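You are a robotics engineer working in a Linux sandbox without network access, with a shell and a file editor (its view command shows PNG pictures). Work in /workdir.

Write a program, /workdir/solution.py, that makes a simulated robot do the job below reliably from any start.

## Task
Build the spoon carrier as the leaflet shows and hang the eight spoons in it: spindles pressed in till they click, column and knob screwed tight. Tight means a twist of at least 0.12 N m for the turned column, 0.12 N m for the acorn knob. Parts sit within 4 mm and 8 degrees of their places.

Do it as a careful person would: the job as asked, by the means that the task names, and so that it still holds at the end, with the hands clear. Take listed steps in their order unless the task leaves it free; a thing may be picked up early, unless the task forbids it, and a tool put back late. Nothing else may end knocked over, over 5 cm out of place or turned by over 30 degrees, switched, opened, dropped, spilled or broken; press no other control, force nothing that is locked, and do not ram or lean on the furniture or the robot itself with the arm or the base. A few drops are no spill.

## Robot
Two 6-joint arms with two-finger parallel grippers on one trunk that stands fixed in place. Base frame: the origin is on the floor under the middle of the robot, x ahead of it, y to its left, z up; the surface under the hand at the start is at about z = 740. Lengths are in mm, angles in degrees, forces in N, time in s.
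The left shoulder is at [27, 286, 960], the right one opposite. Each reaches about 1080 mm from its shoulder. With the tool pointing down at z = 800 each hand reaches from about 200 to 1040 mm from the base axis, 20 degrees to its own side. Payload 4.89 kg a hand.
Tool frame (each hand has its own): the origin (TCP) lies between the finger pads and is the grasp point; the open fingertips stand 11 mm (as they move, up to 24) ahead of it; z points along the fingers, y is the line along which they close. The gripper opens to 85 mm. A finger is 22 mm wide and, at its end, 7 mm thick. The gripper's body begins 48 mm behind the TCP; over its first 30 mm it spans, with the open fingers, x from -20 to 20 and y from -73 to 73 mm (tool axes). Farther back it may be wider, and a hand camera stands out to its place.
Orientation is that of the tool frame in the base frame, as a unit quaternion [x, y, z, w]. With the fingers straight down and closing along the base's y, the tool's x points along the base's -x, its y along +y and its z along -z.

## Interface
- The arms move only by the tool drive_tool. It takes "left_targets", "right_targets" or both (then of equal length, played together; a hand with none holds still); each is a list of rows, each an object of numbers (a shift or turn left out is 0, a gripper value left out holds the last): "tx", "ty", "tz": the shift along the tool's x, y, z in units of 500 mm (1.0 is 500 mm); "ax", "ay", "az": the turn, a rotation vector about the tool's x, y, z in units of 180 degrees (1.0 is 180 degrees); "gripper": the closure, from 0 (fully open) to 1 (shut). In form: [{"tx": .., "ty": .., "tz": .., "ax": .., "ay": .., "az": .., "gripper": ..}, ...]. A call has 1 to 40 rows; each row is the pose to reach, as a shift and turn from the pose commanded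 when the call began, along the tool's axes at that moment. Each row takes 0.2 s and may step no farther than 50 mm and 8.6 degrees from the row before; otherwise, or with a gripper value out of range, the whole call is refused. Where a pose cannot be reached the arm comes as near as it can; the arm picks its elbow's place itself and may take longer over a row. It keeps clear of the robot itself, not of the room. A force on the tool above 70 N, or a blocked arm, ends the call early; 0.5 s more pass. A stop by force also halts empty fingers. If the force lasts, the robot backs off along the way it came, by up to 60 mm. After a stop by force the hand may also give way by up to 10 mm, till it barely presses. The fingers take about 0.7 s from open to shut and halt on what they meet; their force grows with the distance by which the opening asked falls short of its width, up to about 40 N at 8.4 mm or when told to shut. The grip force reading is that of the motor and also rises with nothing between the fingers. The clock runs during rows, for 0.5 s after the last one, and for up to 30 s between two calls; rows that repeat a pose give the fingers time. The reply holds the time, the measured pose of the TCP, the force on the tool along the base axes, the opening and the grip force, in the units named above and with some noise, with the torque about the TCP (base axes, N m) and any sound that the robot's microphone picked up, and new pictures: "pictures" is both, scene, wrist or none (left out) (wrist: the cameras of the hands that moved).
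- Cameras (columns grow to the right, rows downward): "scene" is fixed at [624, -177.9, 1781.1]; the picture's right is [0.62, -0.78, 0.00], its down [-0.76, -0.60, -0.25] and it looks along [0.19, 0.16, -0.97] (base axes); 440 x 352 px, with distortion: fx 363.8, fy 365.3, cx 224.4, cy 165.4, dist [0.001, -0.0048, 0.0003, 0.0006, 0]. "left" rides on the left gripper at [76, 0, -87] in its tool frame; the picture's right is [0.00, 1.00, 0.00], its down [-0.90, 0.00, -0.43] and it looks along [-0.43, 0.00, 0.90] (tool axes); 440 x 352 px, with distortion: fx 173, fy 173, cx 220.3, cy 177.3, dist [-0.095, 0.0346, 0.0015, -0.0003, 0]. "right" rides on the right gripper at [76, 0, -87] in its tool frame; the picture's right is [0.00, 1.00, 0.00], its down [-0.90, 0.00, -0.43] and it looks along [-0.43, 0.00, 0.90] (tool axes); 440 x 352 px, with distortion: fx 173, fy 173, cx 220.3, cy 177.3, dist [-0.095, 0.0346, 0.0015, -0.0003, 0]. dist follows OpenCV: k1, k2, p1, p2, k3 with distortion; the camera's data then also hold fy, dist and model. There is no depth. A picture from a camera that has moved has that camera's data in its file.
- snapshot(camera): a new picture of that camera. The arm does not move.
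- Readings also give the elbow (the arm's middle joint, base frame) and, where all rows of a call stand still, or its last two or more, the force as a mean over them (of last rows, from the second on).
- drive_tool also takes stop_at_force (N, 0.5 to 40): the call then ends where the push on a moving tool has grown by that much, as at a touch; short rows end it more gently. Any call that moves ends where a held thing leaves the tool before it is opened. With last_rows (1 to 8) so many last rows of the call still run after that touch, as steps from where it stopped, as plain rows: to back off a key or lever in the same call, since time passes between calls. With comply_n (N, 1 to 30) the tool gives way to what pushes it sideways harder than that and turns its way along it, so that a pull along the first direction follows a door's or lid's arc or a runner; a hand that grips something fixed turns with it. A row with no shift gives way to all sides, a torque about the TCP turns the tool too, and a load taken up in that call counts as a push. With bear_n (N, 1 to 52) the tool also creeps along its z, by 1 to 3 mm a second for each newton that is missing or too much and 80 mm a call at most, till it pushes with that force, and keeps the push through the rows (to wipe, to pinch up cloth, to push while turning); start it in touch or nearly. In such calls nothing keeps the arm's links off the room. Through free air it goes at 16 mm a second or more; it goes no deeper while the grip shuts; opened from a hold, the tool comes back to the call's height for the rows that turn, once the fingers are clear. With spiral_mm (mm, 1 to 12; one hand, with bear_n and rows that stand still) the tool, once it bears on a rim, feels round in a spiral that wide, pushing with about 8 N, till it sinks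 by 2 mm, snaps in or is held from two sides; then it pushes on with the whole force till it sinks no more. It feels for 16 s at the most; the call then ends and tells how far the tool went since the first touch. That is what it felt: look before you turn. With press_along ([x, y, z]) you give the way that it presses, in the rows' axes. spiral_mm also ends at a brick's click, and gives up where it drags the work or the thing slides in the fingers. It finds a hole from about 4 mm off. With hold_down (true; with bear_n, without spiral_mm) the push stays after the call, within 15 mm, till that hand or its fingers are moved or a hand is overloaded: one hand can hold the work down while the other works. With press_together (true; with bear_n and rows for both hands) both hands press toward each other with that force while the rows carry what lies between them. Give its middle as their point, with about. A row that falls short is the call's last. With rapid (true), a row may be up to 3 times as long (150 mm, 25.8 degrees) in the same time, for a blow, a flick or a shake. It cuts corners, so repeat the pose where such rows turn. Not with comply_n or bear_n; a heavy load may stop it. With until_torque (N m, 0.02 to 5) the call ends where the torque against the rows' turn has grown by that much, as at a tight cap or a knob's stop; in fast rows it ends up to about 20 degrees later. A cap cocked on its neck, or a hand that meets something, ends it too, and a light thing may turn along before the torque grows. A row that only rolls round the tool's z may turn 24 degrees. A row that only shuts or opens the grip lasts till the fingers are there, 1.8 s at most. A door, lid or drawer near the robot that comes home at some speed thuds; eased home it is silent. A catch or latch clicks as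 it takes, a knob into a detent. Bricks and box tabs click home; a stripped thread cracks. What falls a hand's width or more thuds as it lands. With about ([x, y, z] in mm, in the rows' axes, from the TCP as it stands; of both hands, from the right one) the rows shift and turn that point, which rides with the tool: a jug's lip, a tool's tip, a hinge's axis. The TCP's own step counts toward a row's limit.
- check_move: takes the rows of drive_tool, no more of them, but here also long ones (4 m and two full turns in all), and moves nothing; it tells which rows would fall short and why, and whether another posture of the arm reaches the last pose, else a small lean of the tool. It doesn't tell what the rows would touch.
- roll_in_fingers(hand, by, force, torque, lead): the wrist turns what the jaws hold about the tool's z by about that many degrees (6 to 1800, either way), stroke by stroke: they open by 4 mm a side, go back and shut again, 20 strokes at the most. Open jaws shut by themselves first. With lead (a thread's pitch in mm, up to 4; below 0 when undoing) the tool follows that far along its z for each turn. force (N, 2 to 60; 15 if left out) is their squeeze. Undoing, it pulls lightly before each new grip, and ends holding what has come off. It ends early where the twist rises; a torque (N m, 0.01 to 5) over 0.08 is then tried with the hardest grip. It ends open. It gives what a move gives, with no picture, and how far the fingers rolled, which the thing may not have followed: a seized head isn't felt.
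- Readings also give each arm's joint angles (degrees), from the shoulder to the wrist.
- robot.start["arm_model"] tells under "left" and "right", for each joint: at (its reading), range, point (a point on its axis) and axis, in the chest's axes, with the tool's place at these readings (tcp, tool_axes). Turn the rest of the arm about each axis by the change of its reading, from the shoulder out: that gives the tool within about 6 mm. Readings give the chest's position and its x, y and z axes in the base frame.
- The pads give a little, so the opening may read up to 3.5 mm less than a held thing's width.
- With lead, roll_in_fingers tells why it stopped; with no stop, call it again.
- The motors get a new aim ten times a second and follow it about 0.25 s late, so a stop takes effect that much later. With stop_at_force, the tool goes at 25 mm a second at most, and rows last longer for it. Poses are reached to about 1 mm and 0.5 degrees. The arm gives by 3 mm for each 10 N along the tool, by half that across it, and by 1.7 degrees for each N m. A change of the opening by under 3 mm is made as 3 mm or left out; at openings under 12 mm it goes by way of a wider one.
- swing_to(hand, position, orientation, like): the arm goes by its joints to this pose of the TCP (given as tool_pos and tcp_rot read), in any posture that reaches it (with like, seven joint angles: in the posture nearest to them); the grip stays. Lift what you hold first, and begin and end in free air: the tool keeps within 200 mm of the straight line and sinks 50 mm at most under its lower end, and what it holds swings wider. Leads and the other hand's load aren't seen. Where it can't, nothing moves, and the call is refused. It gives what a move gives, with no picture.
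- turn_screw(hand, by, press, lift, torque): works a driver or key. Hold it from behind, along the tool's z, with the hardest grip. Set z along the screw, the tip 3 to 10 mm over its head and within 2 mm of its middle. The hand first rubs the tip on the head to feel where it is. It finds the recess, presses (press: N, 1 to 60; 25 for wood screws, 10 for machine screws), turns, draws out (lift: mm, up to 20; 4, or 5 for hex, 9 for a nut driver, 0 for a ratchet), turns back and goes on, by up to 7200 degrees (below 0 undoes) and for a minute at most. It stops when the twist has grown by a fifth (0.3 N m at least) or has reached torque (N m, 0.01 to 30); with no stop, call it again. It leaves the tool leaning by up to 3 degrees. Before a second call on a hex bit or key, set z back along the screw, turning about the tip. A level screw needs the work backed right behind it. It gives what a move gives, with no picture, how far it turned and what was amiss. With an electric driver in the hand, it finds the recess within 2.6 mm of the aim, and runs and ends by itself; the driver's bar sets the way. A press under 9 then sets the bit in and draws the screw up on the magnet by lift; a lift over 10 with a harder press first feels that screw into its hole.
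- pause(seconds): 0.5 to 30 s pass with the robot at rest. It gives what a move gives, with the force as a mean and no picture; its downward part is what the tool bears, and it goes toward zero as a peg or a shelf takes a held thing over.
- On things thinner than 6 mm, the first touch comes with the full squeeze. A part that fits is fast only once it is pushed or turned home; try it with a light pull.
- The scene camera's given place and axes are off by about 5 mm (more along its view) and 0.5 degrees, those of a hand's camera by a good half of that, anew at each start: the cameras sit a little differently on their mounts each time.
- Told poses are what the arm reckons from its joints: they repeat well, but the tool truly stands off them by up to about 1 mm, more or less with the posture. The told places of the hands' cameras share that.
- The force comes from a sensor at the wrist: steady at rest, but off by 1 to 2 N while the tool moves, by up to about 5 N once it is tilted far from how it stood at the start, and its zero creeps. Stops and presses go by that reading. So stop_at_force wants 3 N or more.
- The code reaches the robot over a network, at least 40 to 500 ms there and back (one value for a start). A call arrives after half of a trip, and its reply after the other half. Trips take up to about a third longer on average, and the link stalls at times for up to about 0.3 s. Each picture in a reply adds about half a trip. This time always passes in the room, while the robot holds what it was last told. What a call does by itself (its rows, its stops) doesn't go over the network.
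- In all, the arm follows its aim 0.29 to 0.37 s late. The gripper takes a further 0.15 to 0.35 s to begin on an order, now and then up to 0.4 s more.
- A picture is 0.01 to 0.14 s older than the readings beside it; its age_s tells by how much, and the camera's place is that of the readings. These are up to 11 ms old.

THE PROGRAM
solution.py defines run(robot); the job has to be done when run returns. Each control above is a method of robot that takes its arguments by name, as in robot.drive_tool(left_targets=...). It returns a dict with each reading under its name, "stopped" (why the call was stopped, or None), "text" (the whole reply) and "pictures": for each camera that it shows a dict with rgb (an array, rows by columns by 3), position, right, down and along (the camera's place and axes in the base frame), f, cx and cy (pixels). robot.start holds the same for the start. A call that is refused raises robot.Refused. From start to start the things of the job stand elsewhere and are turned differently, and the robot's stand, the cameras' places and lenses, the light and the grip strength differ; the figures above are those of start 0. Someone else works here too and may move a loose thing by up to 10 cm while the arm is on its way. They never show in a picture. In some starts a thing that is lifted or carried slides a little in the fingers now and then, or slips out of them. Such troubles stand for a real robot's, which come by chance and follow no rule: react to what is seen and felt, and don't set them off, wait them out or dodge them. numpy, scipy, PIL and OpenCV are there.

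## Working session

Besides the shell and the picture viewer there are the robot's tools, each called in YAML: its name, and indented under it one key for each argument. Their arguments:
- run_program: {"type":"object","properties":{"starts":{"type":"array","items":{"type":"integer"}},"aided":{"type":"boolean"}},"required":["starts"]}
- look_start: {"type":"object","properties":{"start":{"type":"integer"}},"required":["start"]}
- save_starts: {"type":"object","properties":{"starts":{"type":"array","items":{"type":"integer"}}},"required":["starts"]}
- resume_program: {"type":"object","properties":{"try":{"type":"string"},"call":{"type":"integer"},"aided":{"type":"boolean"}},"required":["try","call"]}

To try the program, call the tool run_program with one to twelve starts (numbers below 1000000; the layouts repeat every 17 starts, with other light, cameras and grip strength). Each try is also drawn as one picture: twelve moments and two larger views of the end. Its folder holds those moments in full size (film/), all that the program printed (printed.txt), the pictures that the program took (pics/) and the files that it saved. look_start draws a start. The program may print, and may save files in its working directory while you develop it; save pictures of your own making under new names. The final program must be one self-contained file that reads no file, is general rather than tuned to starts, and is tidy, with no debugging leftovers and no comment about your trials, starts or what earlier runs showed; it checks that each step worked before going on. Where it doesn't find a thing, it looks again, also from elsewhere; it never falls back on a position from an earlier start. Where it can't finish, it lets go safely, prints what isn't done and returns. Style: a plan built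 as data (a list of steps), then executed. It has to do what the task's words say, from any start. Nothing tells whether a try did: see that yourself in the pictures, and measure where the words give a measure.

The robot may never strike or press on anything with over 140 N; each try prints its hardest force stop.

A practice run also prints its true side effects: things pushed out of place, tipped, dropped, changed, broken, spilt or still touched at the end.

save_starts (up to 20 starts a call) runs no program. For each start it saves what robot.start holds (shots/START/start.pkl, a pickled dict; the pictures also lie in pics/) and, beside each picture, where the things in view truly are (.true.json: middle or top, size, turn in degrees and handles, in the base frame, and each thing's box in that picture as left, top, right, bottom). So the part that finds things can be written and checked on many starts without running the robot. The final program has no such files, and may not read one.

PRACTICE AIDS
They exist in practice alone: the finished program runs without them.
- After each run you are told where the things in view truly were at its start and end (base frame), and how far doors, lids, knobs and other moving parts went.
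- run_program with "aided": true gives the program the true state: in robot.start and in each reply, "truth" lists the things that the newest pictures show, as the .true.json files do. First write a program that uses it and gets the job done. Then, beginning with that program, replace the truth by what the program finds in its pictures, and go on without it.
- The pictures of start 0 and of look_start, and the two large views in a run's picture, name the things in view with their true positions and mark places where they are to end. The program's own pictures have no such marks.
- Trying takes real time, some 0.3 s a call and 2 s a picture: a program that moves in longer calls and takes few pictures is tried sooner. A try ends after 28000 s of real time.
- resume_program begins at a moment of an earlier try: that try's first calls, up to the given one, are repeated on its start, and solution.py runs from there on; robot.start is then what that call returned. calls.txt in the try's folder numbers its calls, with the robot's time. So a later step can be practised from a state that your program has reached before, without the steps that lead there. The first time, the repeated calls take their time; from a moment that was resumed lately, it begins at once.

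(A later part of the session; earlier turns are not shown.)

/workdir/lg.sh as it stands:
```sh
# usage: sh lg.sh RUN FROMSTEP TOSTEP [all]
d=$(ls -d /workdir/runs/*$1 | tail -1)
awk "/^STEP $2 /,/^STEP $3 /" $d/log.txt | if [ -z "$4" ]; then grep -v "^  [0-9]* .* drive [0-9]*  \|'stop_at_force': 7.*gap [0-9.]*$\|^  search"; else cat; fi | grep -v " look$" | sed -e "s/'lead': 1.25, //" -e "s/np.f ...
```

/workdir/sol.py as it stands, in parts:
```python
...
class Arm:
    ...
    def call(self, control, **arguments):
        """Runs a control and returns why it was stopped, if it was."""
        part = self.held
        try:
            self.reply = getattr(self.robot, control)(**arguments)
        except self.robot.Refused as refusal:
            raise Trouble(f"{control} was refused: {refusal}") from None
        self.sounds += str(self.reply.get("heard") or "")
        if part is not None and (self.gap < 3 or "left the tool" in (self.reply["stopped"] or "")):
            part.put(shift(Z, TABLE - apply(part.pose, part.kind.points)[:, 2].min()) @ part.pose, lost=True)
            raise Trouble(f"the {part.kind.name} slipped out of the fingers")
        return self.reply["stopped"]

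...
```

run_program:
  starts: [83,84,85,86,87,88,89,90,91,92,93,94]
  aided: true

```text
start 83: the program ran to its end; ended at 2577 s after 1026 calls; force stops 0; side effects: none; picture: runs/032_start83/film.png
truly, at the start (base frame, mm): round foot middle [904.0, 106.0, 766.0], turned 3.0 degrees; slotted wheel middle [708.0, 500.0, 751.0], turned -173.0 degrees; small wheel middle [700.0, 116.0, 751.0], turned -159.0 degrees; boxwood spoon middle [880.0, -47.0, 829.0], turned -107.0 degrees; boxwood spoon middle [864.0, -101.0, 829.0], turned -107.0 degrees; boxwood spoon middle [848.0, -154.0, 829.0], turned -107.0 degrees; boxwood spoon middle [831.0, -208.0, 829.0], turned -107.0 degrees; boxwood spoon middle [934.0, -63.0, 829.0], turned -107.0 degrees; boxwood spoon middle [917.0, -117.0, 829.0], turned -107.0 degrees; boxwood spoon middle [901.0, -171.0, 829.0], turned -107.0 degrees; boxwood spoon middle [885.0, -224.0, 829.0], turned -107.0 degrees; turned column middle [706.0, 381.0, 756.0], turned -158.0 degrees; acorn knob middle [797.0, -336.0, 753.0], turned -58.0 degrees; turned spindle middle [868.0, 398.0, 781.0], turned -103.0 degrees; turned spindle middle [859.0, 361.0, 781.0], turned -103.0 degrees; turned spindle middle [851.0, 324.0, 781.0], turned -103.0 degrees
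truly, at the end (base frame, mm): round foot middle [694.0, -17.0, 766.0], turned -13.0 degrees; slotted wheel middle [694.0, -16.0, 865.0], turned -142.0 degrees; small wheel middle [693.0, -17.0, 927.0], turned -97.0 degrees; boxwood spoon middle [625.0, -7.0, 843.0], turned -97.0 degrees; boxwood spoon middle [685.0, -85.0, 843.0], turned -15.0 degrees; boxwood spoon middle [638.0, -59.0, 843.0], turned -51.0 degrees; boxwood spoon middle [762.0, -25.0, 843.0], turned 82.0 degrees; boxwood spoon middle [650.0, 38.0, 843.0], turned -143.0 degrees; boxwood spoon middle [736.0, -71.0, 843.0], turned 38.0 degrees; boxwood spoon middle [702.0, 54.0, 843.0], turned 173.0 degrees; boxwood spoon middle [748.0, 27.0, 843.0], turned 128.0 degrees; turned column middle [694.0, -17.0, 865.0], turned 164.0 degrees; acorn knob middle [694.0, -17.0, 958.0], turned 131.0 degrees; turned spindle middle [705.0, -56.0, 890.0], turned 109.0 degrees; turned spindle middle [714.0, 19.0, 890.0], turned 146.0 degrees; turned spindle middle [674.0, -52.0, 890.0], turned -112.0 degrees
DONE 2577.4

start 84: the program ran to its end; ended at 991 s after 410 calls; force stops 0; side effects: sc finial on the floor; picture: runs/032_start84/film.png
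truly, at the start (base frame, mm): round foot middle [715.0, -196.0, 766.0], turned -84.0 degrees; slotted wheel middle [706.0, 359.0, 751.0], turned -103.0 degrees; small wheel middle [680.0, 125.0, 751.0], turned 21.0 degrees; boxwood spoon middle [828.0, -233.0, 829.0], turned -90.0 degrees; boxwood spoon middle [828.0, -289.0, 829.0], turned -90.0 degrees; boxwood spoon middle [828.0, -345.0, 829.0], turned -90.0 degrees; boxwood spoon middle [828.0, -401.0, 829.0], turned -90.0 degrees; boxwood spoon middle [884.0, -233.0, 829.0], turned -90.0 degrees; boxwood spoon middle [884.0, -289.0, 829.0], turned -90.0 degrees; boxwood spoon middle [884.0, -345.0, 829.0], turned -90.0 degrees; boxwood spoon middle [884.0, -401.0, 829.0], turned -90.0 degrees; turned column middle [855.0, 353.0, 771.0], turned 129.0 degrees; acorn knob middle [871.0, -120.0, 753.0], turned -69.0 degrees; turned spindle middle [888.0, 301.0, 781.0], turned -81.0 degrees; turned spindle middle [894.0, 264.0, 781.0], turned -81.0 degrees; turned spindle middle [900.0, 226.0, 781.0], turned -81.0 degrees
truly, at the end (base frame, mm): round foot middle [693.0, -16.0, 766.0], turned -84.0 degrees; slotted wheel middle [706.0, 359.0, 751.0], turned -103.0 degrees; small wheel middle [680.0, 125.0, 751.0], turned 21.0 degrees; boxwood spoon middle [828.0, -233.0, 829.0], turned -90.0 degrees; boxwood spoon middle [828.0, -289.0, 829.0], turned -90.0 degrees; boxwood spoon middle [828.0, -345.0, 829.0], turned -90.0 degrees; boxwood spoon middle [828.0, -401.0, 829.0], turned -90.0 degrees; boxwood spoon middle [884.0, -233.0, 829.0], turned -90.0 degrees; boxwood spoon middle [884.0, -289.0, 829.0], turned -90.0 degrees; boxwood spoon middle [884.0, -345.0, 829.0], turned -90.0 degrees; boxwood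 spoon middle [884.0, -401.0, 829.0], turned -90.0 degrees; turned column middle [855.0, 353.0, 771.0], turned 129.0 degrees; turned spindle middle [888.0, 301.0, 781.0], turned -81.0 degrees; turned spindle middle [894.0, 264.0, 781.0], turned -81.0 degrees; turned spindle middle [900.0, 226.0, 781.0], turned -81.0 degrees; turned spindle middle [906.0, 189.0, 781.0], turned -81.0 degrees
NOT DONE stand the knob ready

start 85: the program ran to its end; ended at 2720 s after 1056 calls; force stops 0; side effects: sc spindle5 on the floor; picture: runs/032_start85/film.png
truly, at the start (base frame, mm): round foot middle [889.0, -42.0, 766.0], turned -79.0 degrees; slotted wheel middle [749.0, 339.0, 751.0], turned -71.0 degrees; small wheel middle [715.0, 21.0, 751.0], turned -55.0 degrees; boxwood spoon middle [831.0, -181.0, 829.0], turned -101.0 degrees; boxwood spoon middle [820.0, -236.0, 829.0], turned -101.0 degrees; boxwood spoon middle [809.0, -291.0, 829.0], turned -101.0 degrees; boxwood spoon middle [798.0, -346.0, 829.0], turned -101.0 degrees; boxwood spoon middle [885.0, -192.0, 829.0], turned -101.0 degrees; boxwood spoon middle [875.0, -247.0, 829.0], turned -101.0 degrees; boxwood spoon middle [864.0, -302.0, 829.0], turned -101.0 degrees; boxwood spoon middle [853.0, -357.0, 829.0], turned -101.0 degrees; turned column middle [987.0, 207.0, 755.0], turned 155.0 degrees; acorn knob middle [976.0, -257.0, 753.0], turned -86.0 degrees; turned spindle middle [913.0, 300.0, 781.0], turned -98.0 degrees; turned spindle middle [907.0, 262.0, 781.0], turned -98.0 degrees; turned spindle middle [902.0, 224.0, 781.0], turned -98.0 degrees
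truly, at the end (base frame, mm): round foot middle [692.0, -16.0, 766.0], turned -78.0 degrees; slotted wheel middle [693.0, -16.0, 865.0], turned -45.0 degrees; small wheel middle [692.0, -16.0, 927.0], turned -90.0 degrees; boxwood spoon middle [692.0, -86.0, 844.0], turned 4.0 degrees; boxwood spoon middle [644.0, 35.0, 844.0], turned -136.0 degrees; boxwood spoon middle [742.0, -67.0, 844.0], turned 45.0 degrees; boxwood spoon middle [743.0, 34.0, 844.0], turned 134.0 degrees; boxwood spoon middle [624.0, -15.0, 844.0], turned -91.0 degrees; boxwood spoon middle [643.0, -65.0, 844.0], turned -44.0 degrees; boxwood spoon middle [694.0, 54.0, 844.0], turned 180.0 degrees; boxwood spoon middle [860.0, -233.0, 854.0], turned 171.0 degrees; turned column middle [692.0, -16.0, 865.0], turned 19.0 degrees; acorn knob middle [692.0, -16.0, 958.0], turned -169.0 degrees; turned spindle middle [1078.0, -129.0, 746.0], turned 127.0 degrees; turned spindle middle [708.0, -54.0, 890.0], turned 116.0 degrees; turned spindle middle [677.0, -54.0, 890.0], turned -106.0 degrees
gave up a spindle
gave up a spindle
gave up a spoon
DONE 2719.9

start 86: the program ran to its end; ended at 3382 s after 1323 calls; force stops 0; side effects: none; picture: runs/032_start86/film.png
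truly, at the start (base frame, mm): round foot middle [844.0, -57.0, 766.0], turned 92.0 degrees; slotted wheel middle [726.0, 386.0, 751.0], turned 88.0 degrees; small wheel middle [694.0, 228.0, 751.0], turned -87.0 degrees; boxwood spoon middle [771.0, -227.0, 829.0], turned -89.0 degrees; boxwood spoon middle [773.0, -283.0, 829.0], turned -89.0 degrees; boxwood spoon middle [774.0, -339.0, 829.0], turned -89.0 degrees; boxwood spoon middle [776.0, -395.0, 829.0], turned -89.0 degrees; boxwood spoon middle [827.0, -226.0, 829.0], turned -89.0 degrees; boxwood spoon middle [829.0, -282.0, 829.0], turned -89.0 degrees; boxwood spoon middle [830.0, -338.0, 829.0], turned -89.0 degrees; boxwood spoon middle [832.0, -394.0, 829.0], turned -89.0 degrees; turned column middle [925.0, 119.0, 755.0], turned -171.0 degrees; acorn knob middle [976.0, -137.0, 753.0], turned 142.0 degrees; turned spindle middle [914.0, 298.0, 781.0], turned -117.0 degrees; turned spindle middle [897.0, 264.0, 781.0], turned -117.0 degrees; turned spindle middle [879.0, 230.0, 781.0], turned -117.0 degrees
truly, at the end (base frame, mm): round foot middle [699.0, -18.0, 766.0], turned 73.0 degrees; slotted wheel middle [699.0, -18.0, 865.0], turned 128.0 degrees; small wheel middle [700.0, -18.0, 927.0], turned -97.0 degrees; boxwood spoon middle [779.0, -286.0, 854.0], turned -136.0 degrees; boxwood spoon middle [707.0, 53.0, 843.0], turned 173.0 degrees; boxwood spoon middle [629.0, -10.0, 843.0], turned 83.0 degrees; boxwood spoon middle [645.0, -61.0, 843.0], turned -51.0 degrees; boxwood spoon middle [768.0, -26.0, 844.0], turned 83.0 degrees; boxwood spoon middle [755.0, 25.0, 843.0], turned 127.0 degrees; boxwood spoon middle [655.0, 38.0, 843.0], turned -142.0 degrees; boxwood spoon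 middle [690.0, -87.0, 844.0], turned -7.0 degrees; turned column middle [699.0, -18.0, 865.0], turned 29.0 degrees; acorn knob middle [699.0, -18.0, 958.0], turned -83.0 degrees; turned spindle middle [711.0, -58.0, 890.0], turned 144.0 degrees; turned spindle middle [739.0, -7.0, 890.0], turned -166.0 degrees; turned spindle middle [688.0, 21.0, 890.0], turned -6.0 degrees
gave up a spoon
DONE 3381.7

start 87: the program ran to its end; ended at 2320 s after 908 calls; force stops 0; side effects: sc spindle5 on the floor; picture: runs/032_start87/film.png
truly, at the start (base frame, mm): round foot middle [712.0, -194.0, 766.0], turned -174.0 degrees; slotted wheel middle [718.0, 458.0, 751.0], turned -168.0 degrees; small wheel middle [860.0, 64.0, 751.0], turned -31.0 degrees; boxwood spoon middle [843.0, -113.0, 829.0], turned -71.0 degrees; boxwood spoon middle [861.0, -166.0, 829.0], turned -71.0 degrees; boxwood spoon middle [879.0, -219.0, 829.0], turned -71.0 degrees; boxwood spoon middle [897.0, -272.0, 829.0], turned -71.0 degrees; boxwood spoon middle [896.0, -95.0, 829.0], turned -71.0 degrees; boxwood spoon middle [914.0, -148.0, 829.0], turned -71.0 degrees; boxwood spoon middle [932.0, -201.0, 829.0], turned -71.0 degrees; boxwood spoon middle [950.0, -254.0, 829.0], turned -71.0 degrees; turned column middle [643.0, 275.0, 755.0], turned 71.0 degrees; acorn knob middle [737.0, 163.0, 753.0], turned 75.0 degrees; turned spindle middle [862.0, 377.0, 781.0], turned -93.0 degrees; turned spindle middle [860.0, 339.0, 781.0], turned -93.0 degrees; turned spindle middle [858.0, 301.0, 781.0], turned -93.0 degrees
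truly, at the end (base frame, mm): round foot middle [693.0, 23.0, 766.0], turned -163.0 degrees; slotted wheel middle [693.0, 22.0, 865.0], turned 90.0 degrees; small wheel middle [693.0, 23.0, 927.0], turned -45.0 degrees; boxwood spoon middle [763.0, 22.0, 843.0], turned 85.0 degrees; boxwood spoon middle [693.0, -49.0, 843.0], turned 0.0 degrees; boxwood spoon middle [643.0, -28.0, 843.0], turned -45.0 degrees; boxwood spoon middle [622.0, 22.0, 843.0], turned -89.0 degrees; boxwood spoon middle [742.0, 71.0, 843.0], turned 135.0 degrees; boxwood spoon middle [693.0, 91.0, 843.0], turned -180.0 degrees; boxwood spoon middle [643.0, 73.0, 843.0], turned -135.0 degrees; boxwood spoon middle [986.0, -251.0, 752.0], turned -65.0 degrees; turned column middle [693.0, 23.0, 865.0], turned 151.0 degrees; acorn knob middle [693.0, 23.0, 958.0], turned 159.0 degrees; turned spindle middle [709.0, -15.0, 890.0], turned 118.0 degrees; turned spindle middle [655.0, 7.0, 890.0], turned -151.0 degrees; turned spindle middle [708.0, 60.0, 890.0], turned -119.0 degrees
gave up a spindle
gave up a spoon
DONE 2319.9

start 88: the program ran to its end; ended at 5386 s after 2026 calls; force stops 0; side effects: none; picture: runs/032_start88/film.png
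truly, at the start (base frame, mm): round foot middle [899.0, -79.0, 766.0], turned -172.0 degrees; slotted wheel middle [720.0, 287.0, 751.0], turned 171.0 degrees; small wheel middle [704.0, 13.0, 751.0], turned -11.0 degrees; boxwood spoon middle [907.0, -222.0, 829.0], turned -101.0 degrees; boxwood spoon middle [896.0, -277.0, 829.0], turned -101.0 degrees; boxwood spoon middle [885.0, -332.0, 829.0], turned -101.0 degrees; boxwood spoon middle [874.0, -387.0, 829.0], turned -101.0 degrees; boxwood spoon middle [962.0, -233.0, 829.0], turned -101.0 degrees; boxwood spoon middle [951.0, -288.0, 829.0], turned -101.0 degrees; boxwood spoon middle [940.0, -343.0, 829.0], turned -101.0 degrees; boxwood spoon middle [928.0, -398.0, 829.0], turned -101.0 degrees; turned column middle [1019.0, 22.0, 755.0], turned -76.0 degrees; acorn knob middle [706.0, -172.0, 753.0], turned -148.0 degrees; turned spindle middle [859.0, 233.0, 781.0], turned -92.0 degrees; turned spindle middle [858.0, 195.0, 781.0], turned -92.0 degrees; turned spindle middle [856.0, 157.0, 781.0], turned -92.0 degrees
truly, at the end (base frame, mm): round foot middle [691.0, -14.0, 766.0], turned -175.0 degrees; slotted wheel middle [691.0, -14.0, 865.0], turned -141.0 degrees; small wheel middle [692.0, -14.0, 927.0], turned -6.0 degrees; boxwood spoon middle [683.0, -84.0, 844.0], turned -6.0 degrees; boxwood spoon middle [779.0, -177.0, 744.0], turned 51.0 degrees; boxwood spoon middle [637.0, -60.0, 844.0], turned -50.0 degrees; boxwood spoon middle [647.0, 39.0, 843.0], turned -142.0 degrees; boxwood spoon middle [621.0, -6.0, 843.0], turned 84.0 degrees; boxwood spoon middle [761.0, -22.0, 843.0], turned 85.0 degrees; boxwood spoon middle [697.0, 55.0, 843.0], turned 175.0 degrees; boxwood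 spoon middle [745.0, 29.0, 843.0], turned 129.0 degrees; turned column middle [691.0, -14.0, 865.0], turned 142.0 degrees; acorn knob middle [691.0, -14.0, 958.0], turned 82.0 degrees; turned spindle middle [727.0, -33.0, 890.0], turned -82.0 degrees; turned spindle middle [731.0, -2.0, 890.0], turned -37.0 degrees; turned spindle middle [703.0, -53.0, 890.0], turned -154.0 degrees
gave up a spindle
gave up a spindle
gave up a spoon
DONE 5386.2

start 89: the program ran to its end; ended at 2105 s after 790 calls; force stops 0; side effects: none; picture: runs/032_start89/film.png
truly, at the start (base frame, mm): round foot middle [697.0, -8.0, 766.0], turned -163.0 degrees; slotted wheel middle [724.0, 386.0, 751.0], turned -108.0 degrees; small wheel middle [674.0, 215.0, 751.0], turned -1.0 degrees; boxwood spoon middle [881.0, 4.0, 829.0], turned -102.0 degrees; boxwood spoon middle [869.0, -51.0, 829.0], turned -102.0 degrees; boxwood spoon middle [857.0, -106.0, 829.0], turned -102.0 degrees; boxwood spoon middle [845.0, -160.0, 829.0], turned -102.0 degrees; boxwood spoon middle [936.0, -8.0, 829.0], turned -102.0 degrees; boxwood spoon middle [924.0, -63.0, 829.0], turned -102.0 degrees; boxwood spoon middle [912.0, -118.0, 829.0], turned -102.0 degrees; boxwood spoon middle [899.0, -172.0, 829.0], turned -102.0 degrees; turned column middle [775.0, 176.0, 755.0], turned 37.0 degrees; acorn knob middle [748.0, -257.0, 753.0], turned 16.0 degrees; turned spindle middle [919.0, 351.0, 781.0], turned -97.0 degrees; turned spindle middle [914.0, 313.0, 781.0], turned -97.0 degrees; turned spindle middle [909.0, 276.0, 781.0], turned -97.0 degrees
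truly, at the end (base frame, mm): round foot middle [689.0, -3.0, 766.0], turned -163.0 degrees; slotted wheel middle [690.0, -3.0, 865.0], turned -93.0 degrees; small wheel middle [690.0, -3.0, 927.0], turned -48.0 degrees; boxwood spoon middle [694.0, 66.0, 844.0], turned 177.0 degrees; boxwood spoon middle [637.0, -51.0, 844.0], turned -48.0 degrees; boxwood spoon middle [619.0, -1.0, 844.0], turned -93.0 degrees; boxwood spoon middle [759.0, -8.0, 844.0], turned 87.0 degrees; boxwood spoon middle [685.0, -74.0, 844.0], turned -3.0 degrees; boxwood spoon middle [642.0, 48.0, 844.0], turned -138.0 degrees; boxwood spoon middle [736.0, -57.0, 844.0], turned 42.0 degrees; boxwood spoon middle [742.0, 43.0, 844.0], turned 132.0 degrees; turned column middle [689.0, -3.0, 865.0], turned 155.0 degrees; acorn knob middle [689.0, -3.0, 958.0], turned -129.0 degrees; turned spindle middle [672.0, -40.0, 890.0], turned -104.0 degrees; turned spindle middle [676.0, 35.0, 890.0], turned 144.0 degrees; turned spindle middle [727.0, -21.0, 890.0], turned -123.0 degrees
DONE 2105.4

start 90: the program ran to its end; ended at 3684 s after 1492 calls; force stops 1, the hardest at 70 N; side effects: none; picture: runs/032_start90/film.png
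truly, at the start (base frame, mm): round foot middle [927.0, -17.0, 766.0], turned -26.0 degrees; slotted wheel middle [745.0, 382.0, 751.0], turned -99.0 degrees; small wheel middle [763.0, 3.0, 751.0], turned -169.0 degrees; boxwood spoon middle [742.0, -187.0, 829.0], turned -63.0 degrees; boxwood spoon middle [767.0, -237.0, 829.0], turned -63.0 degrees; boxwood spoon middle [792.0, -287.0, 829.0], turned -63.0 degrees; boxwood spoon middle [817.0, -337.0, 829.0], turned -63.0 degrees; boxwood spoon middle [792.0, -162.0, 829.0], turned -63.0 degrees; boxwood spoon middle [817.0, -212.0, 829.0], turned -63.0 degrees; boxwood spoon middle [842.0, -262.0, 829.0], turned -63.0 degrees; boxwood spoon middle [867.0, -312.0, 829.0], turned -63.0 degrees; turned column middle [912.0, 408.0, 755.0], turned 81.0 degrees; acorn knob middle [724.0, 228.0, 753.0], turned 84.0 degrees; turned spindle middle [873.0, 275.0, 781.0], turned -99.0 degrees; turned spindle middle [867.0, 238.0, 781.0], turned -99.0 degrees; turned spindle middle [861.0, 200.0, 781.0], turned -99.0 degrees
truly, at the end (base frame, mm): round foot middle [703.0, 22.0, 766.0], turned -12.0 degrees; slotted wheel middle [703.0, 22.0, 865.0], turned 158.0 degrees; small wheel middle [702.0, 21.0, 927.0], turned -157.0 degrees; boxwood spoon middle [675.0, 85.0, 844.0], turned -158.0 degrees; boxwood spoon middle [767.0, -6.0, 844.0], turned 68.0 degrees; boxwood spoon middle [637.0, -7.0, 844.0], turned -68.0 degrees; boxwood spoon middle [768.0, 50.0, 843.0], turned 113.0 degrees; boxwood spoon middle [729.0, 85.0, 844.0], turned 157.0 degrees; boxwood spoon middle [729.0, -44.0, 843.0], turned 23.0 degrees; boxwood spoon middle [637.0, 48.0, 844.0], turned -113.0 degrees; boxwood spoon middle [675.0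, -44.0, 843.0], turned -23.0 degrees; turned column middle [703.0, 22.0, 865.0], turned 120.0 degrees; acorn knob middle [703.0, 22.0, 958.0], turned 25.0 degrees; turned spindle middle [674.0, -7.0, 890.0], turned 128.0 degrees; turned spindle middle [703.0, -19.0, 890.0], turned 10.0 degrees; turned spindle middle [662.0, 22.0, 890.0], turned -143.0 degrees
DONE 3683.6

start 91: the program ran to its end; ended at 2911 s after 1215 calls; force stops 2, the hardest at 70 N; side effects: none; picture: runs/032_start91/film.png
truly, at the start (base frame, mm): round foot middle [910.0, -124.0, 766.0], turned 107.0 degrees; slotted wheel middle [734.0, 329.0, 751.0], turned 16.0 degrees; small wheel middle [734.0, -14.0, 751.0], turned -142.0 degrees; boxwood spoon middle [895.0, -269.0, 829.0], turned -104.0 degrees; boxwood spoon middle [882.0, -323.0, 829.0], turned -104.0 degrees; boxwood spoon middle [869.0, -378.0, 829.0], turned -104.0 degrees; boxwood spoon middle [856.0, -432.0, 829.0], turned -104.0 degrees; boxwood spoon middle [950.0, -282.0, 829.0], turned -104.0 degrees; boxwood spoon middle [936.0, -336.0, 829.0], turned -104.0 degrees; boxwood spoon middle [923.0, -391.0, 829.0], turned -104.0 degrees; boxwood spoon middle [910.0, -445.0, 829.0], turned -104.0 degrees; turned column middle [1006.0, 6.0, 755.0], turned 50.0 degrees; acorn knob middle [678.0, -404.0, 753.0], turned 133.0 degrees; turned spindle middle [877.0, 190.0, 781.0], turned -89.0 degrees; turned spindle middle [877.0, 152.0, 781.0], turned -89.0 degrees; turned spindle middle [878.0, 114.0, 781.0], turned -89.0 degrees
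truly, at the end (base frame, mm): round foot middle [693.0, -18.0, 766.0], turned 106.0 degrees; slotted wheel middle [693.0, -17.0, 865.0], turned 128.0 degrees; small wheel middle [693.0, -18.0, 927.0], turned -142.0 degrees; boxwood spoon middle [622.0, -9.0, 843.0], turned -97.0 degrees; boxwood spoon middle [699.0, -250.0, 744.0], turned 18.0 degrees; boxwood spoon middle [702.0, 53.0, 843.0], turned 173.0 degrees; boxwood spoon middle [762.0, -27.0, 844.0], turned 82.0 degrees; boxwood spoon middle [649.0, 39.0, 843.0], turned -142.0 degrees; boxwood spoon middle [735.0, -74.0, 844.0], turned 38.0 degrees; boxwood spoon middle [637.0, -62.0, 843.0], turned 128.0 degrees; boxwood spoon middle [749.0, 25.0, 843.0], turned 129.0 degrees; turned column middle [693.0, -18.0, 865.0], turned -167.0 degrees; acorn knob middle [693.0, -18.0, 958.0], turned 82.0 degrees; turned spindle middle [732.0, -6.0, 890.0], turned 8.0 degrees; turned spindle middle [713.0, 18.0, 890.0], turned -126.0 degrees; turned spindle middle [653.0, -28.0, 890.0], turned -139.0 degrees
gave up a spoon
DONE 2910.7

start 92: the program ran to its end; ended at 2682 s after 971 calls; force stops 0; side effects: none; picture: runs/032_start92/film.png
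truly, at the start (base frame, mm): round foot middle [848.0, 12.0, 766.0], turned -79.0 degrees; slotted wheel middle [722.0, 309.0, 751.0], turned 178.0 degrees; small wheel middle [698.0, -31.0, 751.0], turned -89.0 degrees; boxwood spoon middle [777.0, -203.0, 829.0], turned -75.0 degrees; boxwood spoon middle [791.0, -258.0, 829.0], turned -75.0 degrees; boxwood spoon middle [806.0, -312.0, 829.0], turned -75.0 degrees; boxwood spoon middle [820.0, -366.0, 829.0], turned -75.0 degrees; boxwood spoon middle [831.0, -189.0, 829.0], turned -75.0 degrees; boxwood spoon middle [846.0, -243.0, 829.0], turned -75.0 degrees; boxwood spoon middle [860.0, -297.0, 829.0], turned -75.0 degrees; boxwood spoon middle [874.0, -352.0, 829.0], turned -75.0 degrees; turned column middle [756.0, 137.0, 755.0], turned -3.0 degrees; acorn knob middle [884.0, -95.0, 753.0], turned 161.0 degrees; turned spindle middle [907.0, 296.0, 781.0], turned -97.0 degrees; turned spindle middle [902.0, 259.0, 781.0], turned -97.0 degrees; turned spindle middle [897.0, 221.0, 781.0], turned -97.0 degrees
truly, at the end (base frame, mm): round foot middle [692.0, -18.0, 766.0], turned -77.0 degrees; slotted wheel middle [692.0, -18.0, 865.0], turned -138.0 degrees; small wheel middle [692.0, -17.0, 927.0], turned -93.0 degrees; boxwood spoon middle [762.0, -23.0, 844.0], turned 88.0 degrees; boxwood spoon middle [738.0, -72.0, 844.0], turned -139.0 degrees; boxwood spoon middle [621.0, -15.0, 844.0], turned -94.0 degrees; boxwood spoon middle [640.0, -66.0, 843.0], turned -48.0 degrees; boxwood spoon middle [745.0, 28.0, 844.0], turned 133.0 degrees; boxwood spoon middle [696.0, 52.0, 844.0], turned 177.0 degrees; boxwood spoon middle [645.0, 33.0, 844.0], turned -138.0 degrees; boxwood spoon middle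 [688.0, -87.0, 844.0], turned -3.0 degrees; turned column middle [692.0, -18.0, 865.0], turned 157.0 degrees; acorn knob middle [692.0, -18.0, 958.0], turned -176.0 degrees; turned spindle middle [655.0, -1.0, 890.0], turned 137.0 degrees; turned spindle middle [705.0, -57.0, 890.0], turned 116.0 degrees; turned spindle middle [653.0, -32.0, 890.0], turned -155.0 degrees
DONE 2682.3

start 93: the program ran to its end; ended at 3018 s after 1269 calls; force stops 0; side effects: none; picture: runs/032_start93/film.png
truly, at the start (base frame, mm): round foot middle [947.0, 19.0, 766.0], turned -78.0 degrees; slotted wheel middle [717.0, 314.0, 751.0], turned 153.0 degrees; small wheel middle [715.0, 41.0, 751.0], turned 37.0 degrees; boxwood spoon middle [776.0, -198.0, 829.0], turned -71.0 degrees; boxwood spoon middle [794.0, -251.0, 829.0], turned -71.0 degrees; boxwood spoon middle [812.0, -304.0, 829.0], turned -71.0 degrees; boxwood spoon middle [830.0, -357.0, 829.0], turned -71.0 degrees; boxwood spoon middle [829.0, -179.0, 829.0], turned -71.0 degrees; boxwood spoon middle [847.0, -232.0, 829.0], turned -71.0 degrees; boxwood spoon middle [865.0, -285.0, 829.0], turned -71.0 degrees; boxwood spoon middle [883.0, -338.0, 829.0], turned -71.0 degrees; turned column middle [1004.0, 239.0, 755.0], turned -24.0 degrees; acorn knob middle [737.0, -75.0, 753.0], turned -42.0 degrees; turned spindle middle [903.0, 264.0, 781.0], turned -94.0 degrees; turned spindle middle [901.0, 227.0, 781.0], turned -94.0 degrees; turned spindle middle [899.0, 189.0, 781.0], turned -94.0 degrees
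truly, at the end (base frame, mm): round foot middle [686.0, 64.0, 766.0], turned -39.0 degrees; slotted wheel middle [686.0, 64.0, 865.0], turned 41.0 degrees; small wheel middle [686.0, 64.0, 927.0], turned 41.0 degrees; boxwood spoon middle [633.0, 19.0, 844.0], turned -49.0 degrees; boxwood spoon middle [691.0, 135.0, 844.0], turned 176.0 degrees; boxwood spoon middle [617.0, 70.0, 844.0], turned -94.0 degrees; boxwood spoon middle [740.0, 110.0, 844.0], turned 131.0 degrees; boxwood spoon middle [756.0, 59.0, 844.0], turned 84.0 degrees; boxwood spoon middle [733.0, 11.0, 844.0], turned 41.0 degrees; boxwood spoon middle [640.0, 119.0, 844.0], turned -139.0 degrees; boxwood spoon middle [681.0, -7.0, 844.0], turned -4.0 degrees; turned column middle [686.0, 64.0, 865.0], turned 15.0 degrees; acorn knob middle [686.0, 64.0, 958.0], turned -122.0 degrees; turned spindle middle [668.0, 28.0, 890.0], turned 56.0 degrees; turned spindle middle [649.0, 83.0, 890.0], turned -170.0 degrees; turned spindle middle [699.0, 25.0, 890.0], turned -155.0 degrees
DONE 3018.4

start 94: the program ran to its end; ended at 4114 s after 1434 calls; force stops 0; side effects: none; picture: runs/032_start94/film.png
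truly, at the start (base frame, mm): round foot middle [965.0, 71.0, 766.0], turned 75.0 degrees; slotted wheel middle [744.0, 456.0, 751.0], turned 20.0 degrees; small wheel middle [715.0, 216.0, 751.0], turned -52.0 degrees; boxwood spoon middle [777.0, -81.0, 829.0], turned -93.0 degrees; boxwood spoon middle [774.0, -137.0, 829.0], turned -93.0 degrees; boxwood spoon middle [771.0, -193.0, 829.0], turned -93.0 degrees; boxwood spoon middle [768.0, -248.0, 829.0], turned -93.0 degrees; boxwood spoon middle [833.0, -84.0, 829.0], turned -93.0 degrees; boxwood spoon middle [830.0, -140.0, 829.0], turned -93.0 degrees; boxwood spoon middle [827.0, -196.0, 829.0], turned -93.0 degrees; boxwood spoon middle [824.0, -252.0, 829.0], turned -93.0 degrees; turned column middle [769.0, 145.0, 755.0], turned 67.0 degrees; acorn knob middle [922.0, -169.0, 753.0], turned 87.0 degrees; turned spindle middle [898.0, 319.0, 781.0], turned -84.0 degrees; turned spindle middle [902.0, 281.0, 781.0], turned -84.0 degrees; turned spindle middle [906.0, 243.0, 781.0], turned -84.0 degrees
truly, at the end (base frame, mm): round foot middle [683.0, 89.0, 766.0], turned 68.0 degrees; slotted wheel middle [683.0, 89.0, 865.0], turned 8.0 degrees; small wheel middle [683.0, 89.0, 927.0], turned 8.0 degrees; boxwood spoon middle [738.0, 46.0, 843.0], turned 52.0 degrees; boxwood spoon middle [640.0, 34.0, 843.0], turned -37.0 degrees; boxwood spoon middle [628.0, 131.0, 843.0], turned -128.0 degrees; boxwood spoon middle [673.0, 159.0, 844.0], turned -173.0 degrees; boxwood spoon middle [752.0, 98.0, 843.0], turned 97.0 degrees; boxwood spoon middle [692.0, 19.0, 843.0], turned 7.0 degrees; boxwood spoon middle [867.0, 115.0, 744.0], turned 50.0 degrees; boxwood spoon middle [613.0, 80.0,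 843.0], turned -83.0 degrees; turned column middle [683.0, 89.0, 865.0], turned -115.0 degrees; acorn knob middle [683.0, 89.0, 958.0], turned 91.0 degrees; turned spindle middle [694.0, 129.0, 890.0], turned -52.0 degrees; turned spindle middle [663.0, 125.0, 890.0], turned -66.0 degrees; turned spindle middle [643.0, 100.0, 890.0], turned -109.0 degrees
gave up a spoon
DONE 4113.8
```

```bash
cd /workdir && for s in 83 84 85 86 87 88; do echo "== $s"; grep -h "^DEVDROP\|^TROUBLE\|^DRAG \|^GIVEN\|^STEP 15" runs/032_start$s/log.txt | sed -e 's/<.*//' -e 's/TROUBLE the \(spoon\|spindle\) slipped.*//' -e 's/TROUBLE/ T:/' -e 's/the fingers //' -e 's/  */ /g' -e 's/\.[0-9]//g'| grep . | uniq -c | sed 's/  *1 //' | tr '\n' ';' | sed 's/DEVDROP/\nDROP/g' | cut -c1-420; echo; done
```

```text
== 83
 T: the knob slipped out of ;
DROP spindle [750 35 960];
DROP spindle [798 179 921];DRAG spindle [886 341 760];DRAG spindle [882 330 760];DRAG spindle [879 318 759];DRAG spindle [876 307 761];DRAG spindle [875 296 761]; T: the spindle isn't where it was ;STEP 15 hang spoon 1 call 682 cpu 269;
DROP spoon [ 824 -73 1051];
DROP spoon [ 846 -153 937];
DROP spoon [ 777 -141 961];DRAG spoon [ 720 -104 744. ];

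== 84
 T: the knob slipped out of ;      5  T: the knob wasn't found ;

== 85

DROP spindle [912 299 863];
DROP spindle [706 59 959];
DROP spindle [817 125 956]; T: didn't close properly on the spindle ;      4  T: the spindle wasn't found ;GIVEN UP ON spindle;DRAG spindle [1078 -128 747. ]; T: no hand gets at the spindle ;DRAG spindle [1078 -128 747. ]; T: no hand gets at the spindle ;DRAG spindle [1078 -128 747. ]; T: no hand gets at the spindle ;DRAG spindle [1078 -128 747. ]; T: no hand gets at the spindle ;DRAG spindle [1078 -128 747. ]; T: no
DROP spoon [ 831 -270 1005];
DROP spoon [ 864 -300 937. ];
DROP spoon [ 864 -300 923];DRAG spoon [ 858 -212 842];DRAG spoon [1101 -111 745]; T: no hand gets at the spoon ;DRAG spoon [1101 -111 745]; T: no hand gets at the spoon ;DRAG spoon [1101 -111 745]; T: no hand gets at the spoon ;DRAG spoon [1101 -111 745]; T: no hand gets at the spoon ;DRAG spoon [1101 -111 745]; T: no hand gets at the spoon ;DRAG spoon [1101 -111 745]; T: no hand gets at the spoon ;DRAG spoon [1101 -

== 86

DROP spindle [895 264 864]; T: didn't close properly on the spindle ; T: the spindle wasn't found ;      2  T: didn't close properly on the spindle ;
DROP spindle [803 107 927];
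DROP spindle [931 246 863];DRAG spindle [882 237 755];      2  T: met something on their way to the spindle ;      2  T: the spindle wasn't found ;STEP 15 hang spoon 1 call 790 cpu 274;
DROP spoon [ 826 -224 936];
DROP spoon [ 761 -197 947];      4  T: the spoon wasn't found ;GIVEN UP ON spoon;
DROP spoon [ 678 -116 1020];DRAG spoon [ 662 -130 744. ];

== 87

DROP spindle [903 336 863]; T: met something on their way to the spindle ; T: the spindle didn't go into its place ;
DROP spindle [655 37 975];      2  T: the spindle wasn't found ;GIVEN UP ON spindle;STEP 15 hang spoon 1 call 618 cpu 157;
DROP spoon [ 841 -112 937];
DROP spoon [ 861 -148 1007];
DROP spoon [ 848 -110 1018];DRAG spoon [ 987. -249 744. ]; T: no hand gets at the spoon ;DRAG spoon [ 987. -249 744. ]; T: no hand gets at the spoon ;DRAG spoon [ 987. -249 744. ]; T: no hand gets at the spoon ;DRAG spoon [ 987. -249 744. ]; T: no hand gets at the spoon ;DRAG spoon [ 987. -249 744. ]; T: no hand gets at the spoon ;DRAG spoon [ 987. -249 744. ]; T: no hand gets at the spoon ;GIVEN UP ON spoon;DRAG spo

== 88
 T: the small wheel slipped out of ; T: the foot slipped out of ; T: the right arm didn't arrive: stopped in row 1 (right hand): the held thing left the tool; the commanded pose is now the measured one ; T: the knob isn't where it was ;
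DROP spindle [ 702 -25. 1093];
DROP spindle [896 118 863];
DROP spindle [731 113 932];DRAG spindle [713 -12 900];      6  T: the spindle wasn't found ;GIVEN UP ON spindle;DRAG spindle [719 23 867]; T: didn't close properly on the spindle ;DRAG spindle [721 20 859];DRAG spindle [714 9 859]; T: no hand gets at the spindle ;DRAG spindle [714 9 859]; T: no hand gets at the spindle ;DRAG spindle [714 9 859]; T: no hand gets at the spindle ;DRAG spindle [714 9 859]; T: no hand get
DROP spoon [ 847 -155 980]; T: the spoon wasn't found ;
DROP spoon [ 872 -386 937];
DROP spoon [ 825. -215 949];DRAG spoon [725 29 867];      5  T: the spoon wasn't found ;DRAG spoon [726. 32 880];DRAG spoon [724 29 862]; T: the spoon wasn't found ;GIVEN UP ON spoon;
```

```bash
cd /workdir && for s in 89 90 91 92 93 94; do echo "== $s"; grep -h "^DEVDROP\|^TROUBLE\|^DRAG \|^GIVEN\|^STEP 15" runs/032_start$s/log.txt | sed -e 's/<.*//' -e 's/TROUBLE the \(spoon\|spindle\) slipped.*//' -e 's/TROUBLE/ T:/' -e 's/the fingers //' -e 's/  */ /g' -e 's/\.[0-9]//g'| grep . | uniq -c | sed 's/  *1 //' | tr '\n' ';' | sed 's/DEVDROP/\nDROP/g' | cut -c1-420; echo; done; sh lg.sh 032_start84 2 3 | head -40
```

```text
== 89

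DROP spindle [812 109 951];
DROP spindle [914 315 863];
DROP spindle [713 162 933];DRAG spindle [917 290 762]; T: the spindle isn't where it was ;DRAG spindle [695 152 747. ];DRAG spindle [697 154 747. ];DRAG spindle [709 156 747. ];STEP 15 hang spoon 1 call 585 cpu 222;
DROP spoon [ 900. -171 936];
DROP spoon [880 2 936];
DROP spoon [923 -62 936];

== 90
 T: the foot slipped out of ;
DROP spindle [833 119 907]; T: didn't close properly on the spindle ;DRAG spindle [1012 108 747. ];DRAG spindle [1013 112 747. ];DRAG spindle [1013 113 747. ];DRAG spindle [1012 111 747. ]; T: the spindle didn't go into its place ;
DROP spindle [915. 268 862];      2  T: the spindle wasn't found ;
DROP spindle [653. 188 916]; T: didn't close properly on the spindle ;      2  T: the spindle isn't where it was ;DRAG spindle [909 285 745]; T: the spindle wasn't found ;DRAG spindle [892 204 756];DRAG spindle [897 208 751];STEP 15 hang spoon 1 call 1281 cpu 452;
DROP spoon [ 791 -163. 937];
DROP spoon [ 765 -238. 937. ];
DROP spoon [ 841. -263. 936];

== 91

DROP spindle [762 -14 957];
DROP spindle [760 10 979];
DROP spindle [ 732. 28 1069];DRAG spindle [715 55. 747. ];DRAG spindle [714 57 747. ];DRAG spindle [714 60. 747. ];DRAG spindle [715 67 747. ];DRAG spindle [713 75 747. ];DRAG spindle [713 78 747. ];DRAG spindle [712 82 747. ];DRAG spindle [713 85 747. ];DRAG spindle [715 89 747. ];DRAG spindle [717 89 747. ]; T: the small wheel slipped out of ;STEP 15 hang spoon 1 call 848 cpu 351;
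DROP spoon [ 924 -392. 936];
DROP spoon [ 837 -231 1037. ];
DROP spoon [ 827 -266 968];      5  T: didn't close properly on the spoon ;GIVEN UP ON spoon;

== 92

DROP spindle [825 160 914];
DROP spindle [892 184 863];
DROP spindle [938 216 863];DRAG spindle [1002 168 747. ];DRAG spindle [980 146 747. ];DRAG spindle [975 140 747. ];DRAG spindle [970. 137 747. ];DRAG spindle [969 135 747. ];DRAG spindle [966 136 747. ];DRAG spindle [964 135 747. ];DRAG spindle [960 128. 747. ];DRAG spindle [950 115 747. ];DRAG spindle [947 112. 747. ];DRAG spindle [946 110. 747. ];DRAG spindle [942 107 747. ];DRAG spindle [939 105 747. ];DRAG spindl
DROP spoon [ 777 -202 909];
DROP spoon [ 778 -203. 937];
DROP spoon [ 777. -216 950. ];DRAG spoon [ 715 -100 744. ];

== 93

DROP spindle [ 692 26 1013];
DROP spindle [901 226 863];
DROP spindle [941 184 863];DRAG spindle [712 119. 867]; T: the left arm didn't arrive: stopped in row 10 (left hand): the held thing left the tool; the commanded pose is now the measured one ;DRAG spindle [712 119. 867];      3  T: the spindle didn't go into its place ;DRAG spindle [900 198 753]; T: didn't close properly on the small wheel ;STEP 15 hang spoon 1 call 901 cpu 264;
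DROP spoon [ 776. -197 936];
DROP spoon [ 771. -111 971];
DROP spoon [ 726 -284 1095];

== 94

DROP spindle [905 244 863];
DROP spindle [908 207 863]; T: the spindle isn't where it was ;
DROP spindle [901 282 862];DRAG spindle [906 237 761];DRAG spindle [906 224 752. ];DRAG spindle [905 206 759]; T: the spindle wasn't found ;DRAG spindle [896 174 756];STEP 15 hang spoon 1 call 821 cpu 354;
DROP spoon [ 829 -137 936];
DROP spoon [ 767 -249 936];
DROP spoon [ 827 -196 936];      5  T: the spoon wasn't found ;GIVEN UP ON spoon;

STEP 2 stand the knob ready call 37 cpu 18
 locate knob [ 870.6 -119.1 753.3] tilt 90 0.28 
FIND knob 0.3 moved [2.8 2.4 0. ] 18.9deg err [-0.4 0.9 0.3] tilt 90/90
PICK knob right grasp 11 [ 870.6 -119.1 753.3] -> [ 681.6 -213.4 753.3] None
CONFIRM knob [0.33] err [-0.4 0.9 0.3] tilt 90/90
 53 154s r drive 11 {sf4} [ 694.7 -200. 766.5] lean2 F [0. 0.5 0.1] Tz0.02 gap 26.8 STOP 10 : force
SETTLE True [ 0.2 0.4 -0.1]
 locate knob [ 697. -202. 753.3] tilt 90 0.26 
FIND knob 0.28 moved [ 1.9 -2.4 0.1] 6.5deg err [-0. -1. -0.7] tilt 90/90
PICK knob right grasp 8 [ 697. -202. 753.3] -> [ 720. -200. 740.] None
CONFIRM knob [0.35] err [-0. -1. -0.7] tilt 90/90
TROUBLE the knob slipped out of the fingers < carry place travel arrive drive call3 call
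 locate knob [ 819.6 -206.4 764.3] tilt 90 0.02 
 locate knob [ 730.9 -324.7 841.7] tilt 78 0.10 
 locate knob [ 700. -331.4 840.7] tilt 83 0.12 
 locate knob [756.7 318.6 738.5] tilt 24 0.05 
 locate knob [ 740.7 -273.5 870.3] tilt 87 0.16 
 locate knob [ 741.3 -275.1 870.3] tilt 96 0.12 
 locate knob [ 744.1 -284.7 866.5] tilt 89 0.09 
 locate knob [770.8 376.5 753.2] tilt 29 0.01 
 locate knob [ 740.7 -275.6 870. ] tilt 98 0.16 
 locate knob [ 741.3 -276.5 869.4] tilt 103 0.12 
TROUBLE the knob wasn't found < recover find
FIND knob 0.24 err [ 7. -509.2 735.1] tilt 83/0
 locate knob [ 811.2 -208.5 781. ] tilt 19 0.02 
 locate knob [ 806. -221.7 826.4] tilt 57 0.01 
 locate knob [ 829.2 -173.4 753.3] tilt 90 0.02 
 locate knob [690.6 425.5 741.1] tilt 29 0.03 
 locate knob [ 749.5 -290.2 861.5] tilt 83 0.11 
 locate knob [ 707.5 -304.7 866.5] tilt 98 0.10 
 locate knob [ 705.3 -304.3 859.7] tilt 82 0.08 
 locate knob [640.9 338.9 759. ] tilt 0 0.00 
 locate knob [ 668. -302.4 859.9] tilt 101 0.09 
 locate knob [ 754.8 -293.3 863.1] tilt 83 0.07 
TROUBLE the knob wasn't found < recover find
FIND knob 0.18 err [ 7. -509.2 735.1] tilt 83/0
 locate knob [ 813.4 -202.4 799.9] tilt 19 0.00 
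 locate knob [ 810. -213.3 828.5] tilt 100 0.01 
 locate knob [ 835.6 -172. 753.3] tilt 90 0.01 
 locate knob [700.3 412.6 776.8] tilt 142 0.04 
```

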